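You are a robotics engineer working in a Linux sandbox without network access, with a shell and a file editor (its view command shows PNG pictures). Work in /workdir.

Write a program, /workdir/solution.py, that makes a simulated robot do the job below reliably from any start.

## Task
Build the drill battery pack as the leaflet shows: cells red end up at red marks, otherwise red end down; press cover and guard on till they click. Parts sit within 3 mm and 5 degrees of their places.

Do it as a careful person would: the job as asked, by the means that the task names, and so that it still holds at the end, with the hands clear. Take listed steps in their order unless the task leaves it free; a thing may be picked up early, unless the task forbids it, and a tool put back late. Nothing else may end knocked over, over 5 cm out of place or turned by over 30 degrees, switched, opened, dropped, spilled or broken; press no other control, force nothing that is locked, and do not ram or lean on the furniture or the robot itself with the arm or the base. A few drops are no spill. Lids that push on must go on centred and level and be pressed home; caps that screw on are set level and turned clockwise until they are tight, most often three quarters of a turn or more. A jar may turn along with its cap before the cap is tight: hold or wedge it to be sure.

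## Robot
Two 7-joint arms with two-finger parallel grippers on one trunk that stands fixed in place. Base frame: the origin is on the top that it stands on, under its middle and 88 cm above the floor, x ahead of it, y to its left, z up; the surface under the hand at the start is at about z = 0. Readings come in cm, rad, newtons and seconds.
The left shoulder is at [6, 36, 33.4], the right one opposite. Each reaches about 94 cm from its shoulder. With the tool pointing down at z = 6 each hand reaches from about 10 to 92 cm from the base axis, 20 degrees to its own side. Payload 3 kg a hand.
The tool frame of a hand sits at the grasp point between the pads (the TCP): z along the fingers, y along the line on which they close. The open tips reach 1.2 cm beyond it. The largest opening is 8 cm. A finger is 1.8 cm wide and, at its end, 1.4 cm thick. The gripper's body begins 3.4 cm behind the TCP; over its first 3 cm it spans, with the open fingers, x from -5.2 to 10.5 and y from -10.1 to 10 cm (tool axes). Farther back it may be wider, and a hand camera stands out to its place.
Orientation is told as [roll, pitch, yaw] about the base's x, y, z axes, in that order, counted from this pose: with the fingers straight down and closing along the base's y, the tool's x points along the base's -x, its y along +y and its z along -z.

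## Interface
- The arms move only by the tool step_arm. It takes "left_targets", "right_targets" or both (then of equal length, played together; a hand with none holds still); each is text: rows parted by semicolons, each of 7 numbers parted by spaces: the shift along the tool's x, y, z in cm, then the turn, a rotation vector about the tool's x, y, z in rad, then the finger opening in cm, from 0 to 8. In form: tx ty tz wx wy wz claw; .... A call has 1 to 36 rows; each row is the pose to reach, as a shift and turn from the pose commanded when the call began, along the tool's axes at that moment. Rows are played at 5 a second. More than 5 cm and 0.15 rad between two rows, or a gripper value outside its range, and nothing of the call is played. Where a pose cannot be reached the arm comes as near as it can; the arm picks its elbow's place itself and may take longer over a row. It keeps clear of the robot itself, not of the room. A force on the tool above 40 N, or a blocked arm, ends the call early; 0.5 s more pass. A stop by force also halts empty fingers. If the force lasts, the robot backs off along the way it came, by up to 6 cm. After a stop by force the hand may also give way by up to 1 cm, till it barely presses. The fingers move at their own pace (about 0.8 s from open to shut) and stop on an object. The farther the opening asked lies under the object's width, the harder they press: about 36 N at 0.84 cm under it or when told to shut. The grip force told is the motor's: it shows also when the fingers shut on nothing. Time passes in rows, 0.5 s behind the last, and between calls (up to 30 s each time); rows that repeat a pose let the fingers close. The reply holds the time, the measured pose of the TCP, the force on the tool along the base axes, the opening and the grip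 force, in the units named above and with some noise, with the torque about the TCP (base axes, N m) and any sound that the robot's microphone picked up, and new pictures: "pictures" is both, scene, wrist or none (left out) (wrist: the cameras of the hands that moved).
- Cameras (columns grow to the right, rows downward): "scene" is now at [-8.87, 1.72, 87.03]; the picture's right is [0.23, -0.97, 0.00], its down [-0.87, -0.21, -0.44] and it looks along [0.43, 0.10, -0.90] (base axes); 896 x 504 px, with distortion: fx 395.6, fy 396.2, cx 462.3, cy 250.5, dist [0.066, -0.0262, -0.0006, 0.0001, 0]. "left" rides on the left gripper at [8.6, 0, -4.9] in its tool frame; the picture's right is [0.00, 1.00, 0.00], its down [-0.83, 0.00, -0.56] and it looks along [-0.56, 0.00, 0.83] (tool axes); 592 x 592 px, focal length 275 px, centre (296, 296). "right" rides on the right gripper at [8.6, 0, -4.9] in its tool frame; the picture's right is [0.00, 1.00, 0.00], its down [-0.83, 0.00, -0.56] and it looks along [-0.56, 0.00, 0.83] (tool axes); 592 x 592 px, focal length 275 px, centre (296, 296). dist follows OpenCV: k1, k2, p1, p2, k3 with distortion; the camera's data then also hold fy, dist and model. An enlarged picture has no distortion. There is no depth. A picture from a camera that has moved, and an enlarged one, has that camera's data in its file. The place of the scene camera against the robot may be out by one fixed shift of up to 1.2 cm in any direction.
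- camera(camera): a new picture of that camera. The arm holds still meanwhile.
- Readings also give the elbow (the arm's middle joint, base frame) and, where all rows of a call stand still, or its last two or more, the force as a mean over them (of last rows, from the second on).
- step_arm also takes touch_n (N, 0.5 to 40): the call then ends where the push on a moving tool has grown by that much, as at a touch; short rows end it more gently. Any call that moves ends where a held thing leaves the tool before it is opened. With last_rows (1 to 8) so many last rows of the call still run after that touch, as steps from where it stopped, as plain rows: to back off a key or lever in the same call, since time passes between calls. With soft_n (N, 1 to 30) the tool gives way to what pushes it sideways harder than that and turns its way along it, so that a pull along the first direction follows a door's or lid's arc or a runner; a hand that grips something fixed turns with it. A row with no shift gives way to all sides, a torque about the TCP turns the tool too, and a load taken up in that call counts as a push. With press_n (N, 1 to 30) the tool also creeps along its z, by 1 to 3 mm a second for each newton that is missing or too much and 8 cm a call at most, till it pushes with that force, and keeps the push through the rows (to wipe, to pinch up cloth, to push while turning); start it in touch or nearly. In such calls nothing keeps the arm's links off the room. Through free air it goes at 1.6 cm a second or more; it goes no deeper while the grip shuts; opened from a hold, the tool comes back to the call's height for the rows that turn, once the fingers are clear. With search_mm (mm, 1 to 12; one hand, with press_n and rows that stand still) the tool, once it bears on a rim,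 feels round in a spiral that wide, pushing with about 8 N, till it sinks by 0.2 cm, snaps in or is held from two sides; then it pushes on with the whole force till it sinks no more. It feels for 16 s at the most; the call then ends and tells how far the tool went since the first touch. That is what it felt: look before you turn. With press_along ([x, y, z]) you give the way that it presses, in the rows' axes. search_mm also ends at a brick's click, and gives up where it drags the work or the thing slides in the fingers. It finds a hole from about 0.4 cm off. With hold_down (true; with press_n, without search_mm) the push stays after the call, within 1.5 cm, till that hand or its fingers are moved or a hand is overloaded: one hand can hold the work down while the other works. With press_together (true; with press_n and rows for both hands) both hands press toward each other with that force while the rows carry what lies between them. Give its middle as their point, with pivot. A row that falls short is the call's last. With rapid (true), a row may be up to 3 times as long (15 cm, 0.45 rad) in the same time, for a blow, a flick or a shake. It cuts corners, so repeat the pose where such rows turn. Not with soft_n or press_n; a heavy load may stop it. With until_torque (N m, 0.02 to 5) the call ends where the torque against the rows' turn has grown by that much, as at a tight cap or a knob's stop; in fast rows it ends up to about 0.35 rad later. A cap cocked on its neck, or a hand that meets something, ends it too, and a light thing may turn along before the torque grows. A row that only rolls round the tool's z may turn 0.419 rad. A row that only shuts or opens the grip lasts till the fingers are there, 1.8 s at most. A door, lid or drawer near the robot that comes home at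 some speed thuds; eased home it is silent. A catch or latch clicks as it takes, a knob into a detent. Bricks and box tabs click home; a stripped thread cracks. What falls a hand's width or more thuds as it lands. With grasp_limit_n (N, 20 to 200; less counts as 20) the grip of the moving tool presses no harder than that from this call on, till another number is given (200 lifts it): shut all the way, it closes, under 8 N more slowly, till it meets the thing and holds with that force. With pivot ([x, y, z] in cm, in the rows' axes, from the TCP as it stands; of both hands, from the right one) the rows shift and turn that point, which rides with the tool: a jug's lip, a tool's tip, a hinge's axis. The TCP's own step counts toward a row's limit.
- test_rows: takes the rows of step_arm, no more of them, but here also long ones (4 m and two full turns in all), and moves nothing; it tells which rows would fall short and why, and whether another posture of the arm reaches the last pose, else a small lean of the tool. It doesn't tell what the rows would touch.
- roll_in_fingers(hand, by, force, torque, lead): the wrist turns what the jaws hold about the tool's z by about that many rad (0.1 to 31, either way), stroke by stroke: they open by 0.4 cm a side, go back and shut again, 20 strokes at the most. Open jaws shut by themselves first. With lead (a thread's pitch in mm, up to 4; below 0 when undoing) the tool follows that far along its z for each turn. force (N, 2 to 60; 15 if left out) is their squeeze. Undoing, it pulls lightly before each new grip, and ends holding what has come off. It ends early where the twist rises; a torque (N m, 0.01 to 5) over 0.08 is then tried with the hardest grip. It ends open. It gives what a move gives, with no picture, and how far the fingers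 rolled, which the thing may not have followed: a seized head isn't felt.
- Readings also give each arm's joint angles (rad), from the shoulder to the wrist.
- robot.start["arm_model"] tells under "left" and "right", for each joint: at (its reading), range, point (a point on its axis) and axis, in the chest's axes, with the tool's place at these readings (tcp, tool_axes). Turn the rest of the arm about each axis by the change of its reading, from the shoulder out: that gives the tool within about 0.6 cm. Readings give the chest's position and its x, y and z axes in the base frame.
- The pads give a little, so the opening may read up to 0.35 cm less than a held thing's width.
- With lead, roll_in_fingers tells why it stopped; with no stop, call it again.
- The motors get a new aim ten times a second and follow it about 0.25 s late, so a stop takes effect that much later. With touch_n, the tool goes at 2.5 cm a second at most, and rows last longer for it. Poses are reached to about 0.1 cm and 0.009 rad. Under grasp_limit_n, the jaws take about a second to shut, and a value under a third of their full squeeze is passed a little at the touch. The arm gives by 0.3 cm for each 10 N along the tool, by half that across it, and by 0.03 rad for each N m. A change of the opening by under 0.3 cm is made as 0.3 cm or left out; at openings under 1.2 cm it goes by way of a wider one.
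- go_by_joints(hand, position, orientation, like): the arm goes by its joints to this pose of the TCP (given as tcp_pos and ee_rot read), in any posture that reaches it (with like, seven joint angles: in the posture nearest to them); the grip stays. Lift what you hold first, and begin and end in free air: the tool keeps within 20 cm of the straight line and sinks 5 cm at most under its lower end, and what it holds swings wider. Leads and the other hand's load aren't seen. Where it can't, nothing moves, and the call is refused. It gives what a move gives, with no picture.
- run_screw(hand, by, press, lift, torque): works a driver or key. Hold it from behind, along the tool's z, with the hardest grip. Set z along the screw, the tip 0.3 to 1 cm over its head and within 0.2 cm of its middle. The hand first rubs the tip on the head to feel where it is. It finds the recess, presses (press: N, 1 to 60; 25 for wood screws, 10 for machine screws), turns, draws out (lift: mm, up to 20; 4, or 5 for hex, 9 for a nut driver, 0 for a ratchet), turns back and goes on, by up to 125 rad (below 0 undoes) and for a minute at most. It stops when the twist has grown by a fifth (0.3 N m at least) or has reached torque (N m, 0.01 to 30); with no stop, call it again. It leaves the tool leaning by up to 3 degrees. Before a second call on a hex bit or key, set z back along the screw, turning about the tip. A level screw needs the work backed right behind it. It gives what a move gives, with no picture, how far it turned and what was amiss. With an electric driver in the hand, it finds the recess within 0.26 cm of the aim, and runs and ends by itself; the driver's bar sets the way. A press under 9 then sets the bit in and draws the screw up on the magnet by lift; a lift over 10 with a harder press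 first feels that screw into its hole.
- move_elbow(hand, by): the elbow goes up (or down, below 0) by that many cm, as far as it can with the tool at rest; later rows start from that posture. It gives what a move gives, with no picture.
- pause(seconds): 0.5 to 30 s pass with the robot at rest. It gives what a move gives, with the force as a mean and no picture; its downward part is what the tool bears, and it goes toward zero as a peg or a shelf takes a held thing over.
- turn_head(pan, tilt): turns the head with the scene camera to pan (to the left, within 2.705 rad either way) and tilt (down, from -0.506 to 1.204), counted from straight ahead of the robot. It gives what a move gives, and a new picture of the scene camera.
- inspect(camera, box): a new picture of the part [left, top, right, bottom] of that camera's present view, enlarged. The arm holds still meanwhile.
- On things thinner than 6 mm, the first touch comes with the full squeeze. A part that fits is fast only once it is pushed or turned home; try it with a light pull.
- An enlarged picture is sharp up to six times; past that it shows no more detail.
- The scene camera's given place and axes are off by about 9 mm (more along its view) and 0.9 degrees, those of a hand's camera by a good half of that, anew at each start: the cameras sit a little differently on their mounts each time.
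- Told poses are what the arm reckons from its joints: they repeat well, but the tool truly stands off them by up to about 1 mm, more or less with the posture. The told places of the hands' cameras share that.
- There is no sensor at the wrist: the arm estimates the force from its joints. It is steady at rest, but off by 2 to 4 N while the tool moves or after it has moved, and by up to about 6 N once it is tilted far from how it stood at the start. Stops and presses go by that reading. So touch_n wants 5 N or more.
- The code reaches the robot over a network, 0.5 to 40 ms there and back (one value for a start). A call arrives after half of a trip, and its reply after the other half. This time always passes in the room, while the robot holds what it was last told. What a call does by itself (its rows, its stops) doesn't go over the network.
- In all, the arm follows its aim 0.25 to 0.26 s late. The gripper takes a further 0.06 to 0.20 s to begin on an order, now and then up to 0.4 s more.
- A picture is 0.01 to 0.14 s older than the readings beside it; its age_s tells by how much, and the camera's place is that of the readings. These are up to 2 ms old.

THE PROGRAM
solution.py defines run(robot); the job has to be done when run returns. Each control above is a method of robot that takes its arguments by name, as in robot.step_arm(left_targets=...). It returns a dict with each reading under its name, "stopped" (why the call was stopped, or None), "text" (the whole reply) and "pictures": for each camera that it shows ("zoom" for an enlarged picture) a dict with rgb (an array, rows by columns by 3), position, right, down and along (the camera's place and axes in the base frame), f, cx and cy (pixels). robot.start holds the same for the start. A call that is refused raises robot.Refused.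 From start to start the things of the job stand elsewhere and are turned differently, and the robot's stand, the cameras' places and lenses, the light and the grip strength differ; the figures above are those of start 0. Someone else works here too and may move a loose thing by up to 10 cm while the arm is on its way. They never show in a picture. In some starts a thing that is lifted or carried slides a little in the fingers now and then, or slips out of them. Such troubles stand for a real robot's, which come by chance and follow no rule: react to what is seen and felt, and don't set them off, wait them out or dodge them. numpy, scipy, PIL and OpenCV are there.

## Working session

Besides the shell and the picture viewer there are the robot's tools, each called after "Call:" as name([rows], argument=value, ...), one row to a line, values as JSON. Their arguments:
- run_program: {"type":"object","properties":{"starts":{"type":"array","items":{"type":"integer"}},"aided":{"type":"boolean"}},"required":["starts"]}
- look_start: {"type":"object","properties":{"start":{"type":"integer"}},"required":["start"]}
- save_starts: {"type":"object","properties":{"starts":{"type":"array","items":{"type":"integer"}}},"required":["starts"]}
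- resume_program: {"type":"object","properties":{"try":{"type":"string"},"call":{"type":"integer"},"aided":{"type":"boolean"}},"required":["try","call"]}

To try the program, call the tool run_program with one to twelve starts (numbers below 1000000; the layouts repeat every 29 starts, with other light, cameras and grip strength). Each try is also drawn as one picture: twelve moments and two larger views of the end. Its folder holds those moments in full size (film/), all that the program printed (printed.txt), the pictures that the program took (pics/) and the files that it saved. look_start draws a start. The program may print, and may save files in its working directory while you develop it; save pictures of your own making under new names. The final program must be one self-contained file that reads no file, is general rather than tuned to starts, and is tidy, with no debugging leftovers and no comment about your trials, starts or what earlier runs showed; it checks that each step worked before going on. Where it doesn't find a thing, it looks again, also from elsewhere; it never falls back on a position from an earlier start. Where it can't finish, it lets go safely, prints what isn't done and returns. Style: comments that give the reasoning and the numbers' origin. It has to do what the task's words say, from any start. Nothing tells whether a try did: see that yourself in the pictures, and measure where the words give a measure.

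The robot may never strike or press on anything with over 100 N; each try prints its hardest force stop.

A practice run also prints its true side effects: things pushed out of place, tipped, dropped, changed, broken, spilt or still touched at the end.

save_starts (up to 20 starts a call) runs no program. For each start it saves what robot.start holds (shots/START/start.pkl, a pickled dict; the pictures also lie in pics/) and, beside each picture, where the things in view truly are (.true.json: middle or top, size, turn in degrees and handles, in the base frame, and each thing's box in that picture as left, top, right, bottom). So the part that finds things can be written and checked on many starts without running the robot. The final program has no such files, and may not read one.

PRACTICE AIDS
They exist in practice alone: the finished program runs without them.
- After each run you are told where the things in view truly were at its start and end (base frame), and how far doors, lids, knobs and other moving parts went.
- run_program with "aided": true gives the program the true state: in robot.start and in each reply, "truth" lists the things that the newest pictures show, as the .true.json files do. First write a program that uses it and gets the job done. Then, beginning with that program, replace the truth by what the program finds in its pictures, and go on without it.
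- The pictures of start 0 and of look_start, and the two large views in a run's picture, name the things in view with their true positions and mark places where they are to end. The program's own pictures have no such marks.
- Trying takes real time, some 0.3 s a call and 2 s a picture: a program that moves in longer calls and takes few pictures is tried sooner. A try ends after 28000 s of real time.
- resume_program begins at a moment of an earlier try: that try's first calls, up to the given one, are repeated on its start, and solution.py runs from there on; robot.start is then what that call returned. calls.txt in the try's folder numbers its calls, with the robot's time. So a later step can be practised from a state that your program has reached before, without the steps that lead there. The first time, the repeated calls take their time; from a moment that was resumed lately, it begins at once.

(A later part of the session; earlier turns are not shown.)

```bash
cd /workdir; grep -B9 -A3 'TROUBLE the right hand did not get hold' runs/045_start331/log.txt | cut -c1-200; grep -A12 'TROUBLE the right hand did not get hold' runs/045_start331/log.txt | grep -v '^  #'| cut -c1-250;  grep -v '^  #' runs/045_start331/log.txt | grep -A4 'did not get hold'| cut -c1-250; echo; grep -B9 -A1 'TROUBLE the left hand did not get hold' runs/045_start340/log.txt | cut -c1-200; grep -v '^  #' runs/045_start340/log.txt | grep -A16 'did not get hold' | cut -c1-330; grep -h 'REFUSED\|leant' runs/045_*/log.txt | wc -l; tail -qn1 runs/045_*/log.txt | tr '\n' ' '
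```

```text
 route 0.9 cover [37.4 -9.2  0.9] [ 0. -0.  1.] r c0.1 tilt0.00 yaw0 gap 1.4 -> r c0.7 tilt0.00 yaw0
  #327 610.4 go_b l [27.92 55.85 48.  ] o2.77 F [-0.7, 1.0, -1.0] q [-0.7 -0.8 -0.   2.4  0.   1.6 -0.7]  
  #328 613.6 go_b r [ 37.39 -11.75  39.97] o2.76 F [-0.7, -0.5, 0.4] q [ 0.8 -0.5 -0.1  2.4 -0.   1.2  0.7]  
  #329 616.2 step r [ 37.36 -11.84  13.31] o4.76 F [-0.2, 0.6, 0.0] q [ 0.7 -0.  -0.1  2.7 -0.   0.4  0.7]  
  #330 camera
  refit 0.73 [-1.222  0.53   0.011] [-0.002  0.001  0.004]
  #332 619.8 step r [ 36.16 -11.31   7.38] o4.76 F [-1.0, 0.7, 0.0] q [ 0.7  0.2 -0.1  2.7  0.   0.2  0.7] {'touch_n': 8} 
  #333 621.3 step r [ 36.16 -11.31   7.38] o0.00 F [-1.0, 0.7, -0.1] q [ 0.7  0.2 -0.1  2.7  0.   0.2  0.7]  
  #334 622.6 step r [ 36.16 -11.31   7.37] o4.78 F [-1.0, 0.8, -0.1] q [ 0.7  0.2 -0.1  2.7  0.   0.2  0.7]  
 TROUBLE the right hand did not get hold of the cover
  #336 625.1 step r [ 36.15 -11.3   30.01] o4.78 F [-0.6, 0.3, -1.3] q [ 0.8 -0.5 -0.1  2.6 -0.   1.   0.7]  
  #337 629.5 go_b r [40.79 26.02 29.95] o4.78 F [0.1, -0.4, -1.0] q [ 1.1  0.5  0.   1.4 -0.1  1.1 -2. ]  
  #338 camera
 TROUBLE the right hand did not get hold of the cover
 found True [('co', 30.9, -6.6, 1.0), ('gu', 46.7, 35.0, 1.0)]
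 TROUBLE the right hand did not get hold of the cover
 found True [('co', 30.9, -6.6, 1.0), ('gu', 46.7, 35.0, 1.0)]
STEP cover after call 346 cpu 138
 route 2.0 cover [30.9 -6.6  0.9] [-0. -0.  1.] r c1.2 tilt0.00 yaw1 gap 1.4 -> r c0.7 tilt0.00 yaw0
  refit 0.90 [ 0.015  0.004 -0.031] [-0.004 -0.001  0.001]

  #192 341.6 go_b r [ 33.98 -16.26  38.01] o2.76 F [-0.3, -1.1, 0.8] q [ 0.9 -0.7 -0.2  2.6 -0.1  1.2 -0.8]  
  #193 344.9 go_b r [ 27.97 -55.75  47.98] o2.76 F [-0.5, -1.1, 1.0] q [-0.7 -0.8  0.   2.4  0.   1.6 -0.7]  
  #194 347.3 go_b l [36.97 49.37 39.98] o3.66 F [-0.4, -1.7, 0.8] q [ 0.2 -0.6 -0.4  2.4 -0.3  1.5 -0.5]  
  #195 350.2 step l [37.01 49.44  9.78] o3.66 F [-1.0, 0.3, -1.6] q [ 0.2 -0.  -0.6  2.8 -0.3  0.6 -0.5]  
  #196 camera
  refit 0.92 [-0.03   0.033  0.021] [-0.001  0.    -0.023]
  #198 353.9 step l [36.92 49.4   3.71] o3.66 F [-2.6, -1.0, -0.6] q [ 0.2  0.3 -0.5  2.8 -0.1  0.3 -0.6] {'touch_n': 8} 
  #199 355.2 step l [36.92 49.4   3.71] o0.00 F [-2.6, -0.9, -0.4] q [ 0.2  0.3 -0.5  2.8 -0.1  0.3 -0.6]  
  #200 356.5 step l [36.92 49.4   3.71] o3.60 F [-2.6, -0.9, -0.4] q [ 0.2  0.3 -0.5  2.8 -0.1  0.3 -0.6]  
 TROUBLE the left hand did not get hold of the cell
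  #202 359.5 step l [36.91 49.42 40.02] o3.60 F [0.1, -0.6, 0.0] q [ 0.2 -0.6 -0.4  2.4 -0.4  1.6 -0.5]  
 TROUBLE the left hand did not get hold of the cell
  cells [0.0, 0.94, 0.89, 0.0, 0.88, 0.0, 0.89, 0.0, 0.89, 0.0, 0.89, 0.0, 0.0, 0.94, 0.89, 0.0, 0.0, 0.94, 0.89, 0.0, 0.76, 0.0, 0.89, 0.0, 0.91, 0.0, 0.89, 0.0, 0.0, 0.94, 0.89, 0.0, 0.0, 0.0, 0.95, 0.0, 0.89, 0.0] 0
 found True [('co', 37.4, -9.2, 1.0), ('pl', 26.0, -9.2, 1.0), ('gu', 36.2, 12.9, 1.0), ('ce', 33.3, 52.9, 1.0)]
STEP (2, -1) after call 218 cpu 68
 TROUBLE no hand can take the cell
  cells [0.0, 0.94, 0.89, 0.0, 0.81, 0.0, 0.89, 0.0, 0.9, 0.0, 0.89, 0.0, 0.0, 0.94, 0.89, 0.0, 0.0, 0.94, 0.89, 0.0, 0.71, 0.0, 0.89, 0.0, 0.93, 0.0, 0.89, 0.0, 0.0, 0.94, 0.89, 0.0, 0.0, 0.0, 0.95, 0.0, 0.89, 0.0] 0
 found True [('co', 37.4, -9.2, 1.0), ('pl', 26.0, -9.2, 1.0), ('gu', 36.2, 12.9, 1.0), ('ce', 33.3, 52.9, 1.0)]
 found True [('co', 37.4, -9.2, 1.0), ('pl', 26.0, -9.2, 1.0), ('gu', 36.2, 12.9, 1.0), ('ce', 33.3, 52.9, 1.0)]
STEP (2, -1) after call 250 cpu 90
 route 23.5 cell [33.3 52.9  2.2] [-0. -0.  1.] l c14.5 tilt0.45 yaw110 gap 1.4 -> l c6.2 tilt0.45 yaw90
  refit 0.98 [ 0.019 -0.132 -0.017] [-0.001 -0.001  0.046]
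  go_by_joints REFUSED it found no way there; nothing moved left [31.7 30.2 16. ] [-0.57  0.69 -1.65] [-1.  -0.1  1.4  2.6 -0.3  1.3 -0.9]
  held 0.98 (2) [-0.047  0.007  0.058] [-0.001  0.008  0.001]
  lowered 0.01 [ 0.029  0.003 -0.028  0.    -0.003 -0.004]
  cells [0.0, 0.94, 0.89, 0.0, 0.86, 0.0, 0.89, 0.0, 0.95, 0.0, 0.89, 0.0, 0.0, 0.94, 0.89, 0.0, 0.0, 0.94, 0.89, 0.0, 0.76, 0.0, 0.89, 0.0, 0.95, 0.0, 0.89, 0.0, 0.0, 0.94, 0.89, 0.0, 0.0, 0.94, 0.89, 0.0, 0.95, 0.0, 0.89, 0.0] 0
STEP plate after call 272 cpu 95
 route 2.0 plate [26.  -9.2  0.9] [ 0. -0.  1.] l c1.5 tilt0.25 yaw-0 gap 1.4 -> l c0.3 tilt0.25 yaw-0
78
END cpu 144 END cpu 165 END cpu 145 END cpu 163 END cpu 61 END cpu 96 END cpu 79 END cpu 139 END cpu 168 END cpu 121 END cpu 121 END cpu 138 
```

```bash
cd /workdir && cat t_mc.py | cut -c1-240
```

```text
# Monte-Carlo: a part moved by up to 10 cm; can the step still be done (dry run)? t_mc.py seed seconds [kinds]
from t_dry import *
import builtins
seed=int(sys.argv[1]); rng=np.random.default_rng(seed); T=time.time()+float(sys.argv[2]); kinds=sys.argv[3].split(',') if len(sys.argv)>3 and sys.argv[3]!='-v' else ['cell','cell','plate','cover','guard']
files=[f for f in sorted(glob.glob('runs/0[34][189]_*/state0*.pkl')) if int(f[5:8])>=38 and int(f[-7:-4])<48]
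Job.look_down_on=lambda s,p: None
def case(f,kind,sub):
    rng=np.random.default_rng(sub)
    job,k=job_of(f); sc=job.scene
    P=sc.places; sc.others[(P[...,0]<10)&(abs(P[...,1])<24)&(sc.others>20)]=0
    steps=job.steps_left(); cells=[p for p in sc.parts if p.kind=='cell']; rng.shuffle(cells)
    n=int(rng.integers(0,10)) if kind=='cell' else steps.index(kind)
    for st in steps[:n]:
        kd='cell' if st in job.red_up else st
        p=cells.pop() if kd=='cell' else [q for q in sc.parts if q.kind==kd][0]
        sc.parts.remove(p); sc.packed[st]=Part(kd,job.seats(st)[0])
    part=cells[0] if kind=='cell' else [q for q in sc.parts if q.kind==kind][0]
    ch=Chart(sc,[part]); old=part.frame
    for _ in range(50):
        a,d=rng.uniform(0,2*PI),rng.uniform(4,10); xy=old[:2,3]+d*np.array([np.cos(a),np.sin(a)])
        R=old.copy(); R[:3,3]=0
        if kind!='cell': R=turn(z=heading(old))
        R=turn(z=rng.uniform(-.5,.5))@R
        pts=apply(shift(*xy)@R,skin(kind,.5)); z=BOARD_TOP*sc.inside(BOARD,pts).any()-pts[:,2].min()
        fr=shift(*xy,z)@R
        if ch.room(apply(fr,skin(kind,.5))+(0,0,.2),0)>=3: break
    else: return
    part.frame=fr
    others=[p for p in sc.parts if p.kind==kind and p is not part]
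    for p in others: p.kind='cell '; SHAPES['cell ']=SHAPES['cell']
    LOGS.clear(); t0=time.time(); ok=True; C=[]
    fe0=Job.fetch; job.fetch=lambda r:(C.append(round(float(r.cost),1)),fe0(job,r))[1]
    sh0=Job.shove; job.shove=lambda *a:(C.append('shove'),sh0(job,*a))[1]
    try: job.do(steps[n])
    except Trouble as e: ok=False
    print('OK  ' if ok else 'FAIL',f[5:17],kind,sub,'n',n,old[:2,3].round(1),'->',fr[:3,3].round(1),'up' if part.upright else '','h%.0f'%np.degrees(heading(fr)),C,'%.0fs'%(time.time()-t0),LOGS[:1] if not ok else '',flush=True)
if __name__=='__main__':
    while time.time()<T: case(files[rng.integers(len(files))],kinds[rng.integers(len(kinds))],int(rng.integers(1e6)))
```

```bash
cd /workdir && cat tmp/slips.py | cut -c1-200; python tmp/slips.py 2>&1 | tail -40 | cut -c1-170
```

```text
import glob,re
for f in sorted(glob.glob('runs/0[2-9]*/log.txt')):
    L=open(f).read().split('\n'); prev=None; pend=None
    for i,l in enumerate(L):
        if 'TROUBLE' in l and 'slipped' in l:
            m=re.search(r'\[([^\]]*)\]',L[i-1]); pend=(l.split()[2],m.group(1) if m else '',L[i-1].split()[2])
        if l.startswith(' found'):
            cur=eval(l[l.index('['):])
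            if pend and (l.startswith(' found True') or not any(x.startswith(' found') for x in L[i+1:i+25])):
                new=[c for c in cur if not prev or not any(c[0]==p[0] and abs(c[1]-p[1])+abs(c[2]-p[2])<1 and abs(c[3]-p[3])<.3 for p in prev)]
                print(f[5:17],pend,l[7:11],new,'' if 'END' in L[-2] else 'cut'); pend=None
            if not pend: prev=cur
039_start199 ('cell', '46.72 35.01 25.34', 'step') True [('ce', 45.1, 17.7, 0.0)] 
039_start212 ('plate', '21.06 -8.02 31.9 ', 'go_b') True [('pl', 21.6, -6.9, 1.0)] 
039_start213 ('cell', '32.4  29.54 16.06', 'step') True [('co', 48.4, 25.0, 1.0), ('ce', 36.6, 25.4, -0.0)] 
041_start234 ('cell', '32.36 39.47 15.95', 'step') True [('ce', 32.3, 43.3, 0.0)] 
041_start235 ('cell', '32.31 23.99 16.06', 'step') True [('gu', 24.3, -1.3, 1.0), ('ce', 32.6, 30.9, 0.04), ('ce', 30.0, 24.8, -0.21)] 
041_start235 ('cell', '38.5  34.44 16.03', 'step') True [('ce', 37.4, 30.1, -0.0), ('ce', 12.9, 29.7, 0.0)] 
041_start235 ('cell', '32.24 44.69 16.03', 'step') True [('ce', 36.0, 45.3, 0.0)] 
041_start240 ('cell', '31.7  13.39 16.58', 'go_b') True [('ce', 24.9, -9.0, 1.0), ('ce', 34.5, 15.9, 0.0)] 
041_start240 ('cell', '24.8  -8.95 16.01', 'step') True [('ce', 26.5, -10.4, 0.0)] 
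041_start245 ('cell', '32.19 39.54 29.99', 'step') True [('ce', 34.5, 21.6, 0.21)] 
041_start260 ('cell', '32.36 39.51 30.03', 'step') True [('ce', 33.6, 24.9, -1.0)] 
042_start265 ('cell', '32.19 44.76 16.04', 'step') True [('ce', 44.0, 53.1, -0.0)] 
042_start271 ('cell', '29.03 17.97 16.  ', 'step') True [('co', 38.0, -20.1, 1.0), ('ce', 25.9, 16.7, 0.0)] 
042_start271 ('cell', '44.53 13.43 15.61', 'step') True [('ce', 45.2, 13.7, -1.0)] 
042_start271 ('cell', '45.25 13.65 14.89', 'step') True [('ce', 49.4, 15.9, 0.0)] 
043_start293 ('guard', '36.02 -5.97 40.95', 'step') True [('gu', 41.0, -27.6, -1.0)] 
043_start293 ('guard', '36.03 -5.95 17.98', 'step') True [('gu', 35.1, 1.9, 1.0)] 
043_start304 ('guard', '36.   -6.04 40.98', 'step') True [('gu', 35.2, -10.0, 0.0)] 
043_start305 ('guard', '36.01 -6.06 18.02', 'step') True [('gu', 36.7, -8.2, 0.83)] 
043_start306 ('cell', '32.31 23.91 15.88', 'step') True [('ce', 29.9, 26.7, 0.22)] 
043_start306 ('cell', '31.16 16.04 16.  ', 'go_b') True [('ce', 36.7, 1.2, 0.04)] 
043_start306 ('cell', '36.03 35.58 14.91', 'go_b') True [('ce', 52.1, 50.8, 0.0)] 
043_start307 ('guard', '36.01 -5.95 40.98', 'step') True [('gu', 58.6, -24.6, -1.0)] 
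043_start308 ('plate', ' 25.68 -10.83  16.01', 'step') True [] 
043_start308 ('guard', ' 35.98 -10.92  40.98', 'step') True [('gu', 45.0, 0.7, -1.0)] 
043_start308 ('guard', '32.11 -9.65 20.1 ', 'go_b') True [('gu', 18.4, -4.5, 1.0)] 
043_start309 ('guard', '35.97 30.01 17.98', 'step') True [('gu', 35.4, 31.0, 1.0)] 
043_start310 ('guard', '35.99 -6.02 41.05', 'step') True [('gu', 44.7, 21.4, -1.0), ('ce', 46.1, 25.5, 0.0)] 
043_start311 ('guard', '35.98 -6.01 30.95', 'step') True [('gu', 4.4, -7.2, -1.0)] 
043_start311 ('guard', '35.99 -5.98 18.02', 'step') True [('gu', 45.8, 10.8, -1.0)] 
043_start312 ('cell', '38.48 39.55 15.98', 'step') Fals [('ce', 29.9, 10.4, -1.0), ('ce', 38.3, 53.0, 0.0)] 
043_start312 ('cell', '36.23 27.18 15.98', 'go_b') True [('ce', 32.9, 30.2, 0.0), ('ce', 14.3, 35.1, -0.03)] 
043_start313 ('cell', '32.26 24.   15.86', 'step') True [] 
043_start313 ('guard', '35.97 -5.99 40.99', 'step') True [('gu', 15.2, 3.6, 1.0)] 
043_start314 ('guard', ' 35.97 -16.04  30.99', 'step') True [('gu', 9.7, -23.2, -1.0)] 
045_start331 ('cell', '38.52 29.18 15.86', 'step') True [('ce', 36.1, 29.2, -0.0)] 
045_start331 ('cell', '38.47 39.64 15.98', 'step') True [('ce', 39.0, 37.3, 0.0)] 
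045_start334 ('cell', '28.81 32.87 30.45', 'go_b') True [('ce', 29.1, 33.0, -1.0)] 
045_start334 ('cell', '44.68 41.58 15.99', 'step') True [('ce', 48.5, 38.5, 0.0)] 
045_start339 ('cell', '29.32 35.74 15.84', 'step') True [('gu', 39.6, 15.5, 1.0), ('ce', 23.2, 33.1, -0.0)] 
```

```bash
cd /workdir && ls runs/043_start306/*.pkl runs/039_start199/*.pkl | xargs -n1 basename | tr '\n' ' '; grep -v '^  #' runs/043_start306/log.txt | grep -A6 -m1 '52.1, 50.8' | cut -c1-260; grep -v '^  #' runs/039_start199/log.txt | grep -A8 -m1 '45.1, 17.7' | cut -c1-260
```

```text
state040.pkl views040.pkl views227.pkl views237.pkl views253.pkl views263.pkl views279.pkl views289.pkl views303.pkl views313.pkl views327.pkl views337.pkl views351.pkl views361.pkl state040.pkl state064.pkl views040.pkl views064.pkl views117.pkl views179.pkl views244.pkl views333.pkl views377.pkl views387.pkl views435.pkl views457.pkl views467.pkl views485.pkl views495.pkl views511.pkl views521.pkl views537.pkl views547.pkl views562.pkl views572.pkl views587.pkl views597.pkl  found True [('co', 37.4, -9.1, 1.0), ('pl', 22.5, -16.0, 1.0), ('gu', 23.2, 0.4, 1.0), ('ce', 29.8, 26.7, 0.21), ('ce', 32.3, 44.9, 1.0), ('ce', 39.9, 16.3, 1.0), ('ce', 36.7, 1.2, 0.0), ('ce', 52.1, 50.8, 0.0), ('ce', 30.3, 49.6, 1.0)]
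STEP (2, 1) after call 179 cpu 87
 route 5.3 cell [39.9 16.3  3.1] [-0. -0.  1.] l c1.4 tilt0.45 yaw-144 gap 1.4 -> r c0.6 tilt0.00 yaw90
  refit 0.78 [ 0.072 -0.064  0.006] [ 0.001  0.    -0.007]
  held 0.88 (2) [ 0.007  0.031 -0.001] [-0.003  0.016 -0.001]
  held 0.97 (2) [ 0.014 -0.012  0.02 ] [ 0.     0.003 -0.   ]
  lowered 1.86 [ 0.024  0.006 -1.856  0.004 -0.002  0.001]
 found True [('co', 37.4, -9.2, 1.0), ('pl', 21.3, -11.5, 0.99), ('gu', 35.7, 8.8, 1.0), ('ce', 45.1, 17.7, 0.0)]
 found True [('co', 37.4, -9.2, 1.0), ('pl', 21.2, -11.5, 0.99), ('gu', 35.7, 8.8, 1.0), ('ce', 45.1, 17.7, 0.0)]
STEP (2, -1) after call 237 cpu 68
 TROUBLE no hand can take the cell
  cells [0.0, 0.94, 0.89, 0.0, 0.95, 0.0, 0.89, 0.0, 0.95, 0.0, 0.89, 0.0, 0.0, 0.94, 0.89, 0.0, 0.0, 0.94, 0.89, 0.0, 0.95, 0.0, 0.89, 0.0, 0.95, 0.0, 0.89, 0.0, 0.0, 0.94, 0.89, 0.0, 0.0, 0.0, 0.77, 0.0, 0.89, 0.0] 0
 found True [('co', 37.4, -9.2, 1.0), ('pl', 21.3, -11.5, 0.99), ('gu', 35.7, 8.8, 1.0), ('ce', 45.1, 17.7, -0.0)]
 found True [('co', 37.4, -9.2, 1.0), ('pl', 21.2, -11.5, 0.99), ('gu', 35.7, 8.8, 1.0), ('ce', 45.1, 17.7, 0.0)]
STEP (2, -1) after call 263 cpu 107
 TROUBLE no hand can take the cell
```

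```bash
cd /workdir && ls && cat build.sh && wc -l src/*.py && diff -r src bak/src_run045 && echo same
```

```text
ba0.py
bak
build.sh
geo0.py
geo1.py
geo2.py
ik0.py
lib0.py
mont.py
pic.py
pics
runs
shots
solution.py
src
start0
sv.py
t_blk.py
t_cal.py
t_cal2.py
t_carve.py
t_dial.py
t_dial2.py
t_dial3.py
t_dry.py
t_find.py
t_find2.py
t_hard.py
t_held.py
t_ik.py
t_mask.py
t_mask2.py
t_mc.py
t_meet.py
t_mem.py
t_mid.py
t_plan.py
t_reach.py
t_scene.py
t_self.py
t_self2.py
t_spots.py
t_stage.py
t_sv.py
t_var.py
t_way.py
t_why.py
t_why2.py
tmp
tr.sh
truth.py
#!/bin/bash
# build.sh [dev files...] ; no argument = final
cd /workdir; cat src/[a-f]_*.py "$@" > solution.py; python -c "import ast;ast.parse(open('solution.py').read())"; wc -l solution.py
   132 src/a_base.py
   348 src/b_view.py
   328 src/c_scene.py
   279 src/d_arm.py
    21 src/dev_common.py
    48 src/dev_drop.py
    95 src/dev_hooks.py
    22 src/dev_inject.py
    43 src/dev_inject2.py
    33 src/dev_survey.py
     5 src/dev_sv2.py
    44 src/dev_x1.py
    24 src/dev_x10.py
    25 src/dev_x11.py
    11 src/dev_x12.py
    28 src/dev_x13.py
    68 src/dev_x2.py
    31 src/dev_x3.py
    26 src/dev_x4.py
    19 src/dev_x5.py
    24 src/dev_x6.py
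    23 src/dev_x7.py
    30 src/dev_x8.py
    39 src/dev_x9.py
   311 src/e_plan.py
   691 src/f_job.py
  2748 total
same
```

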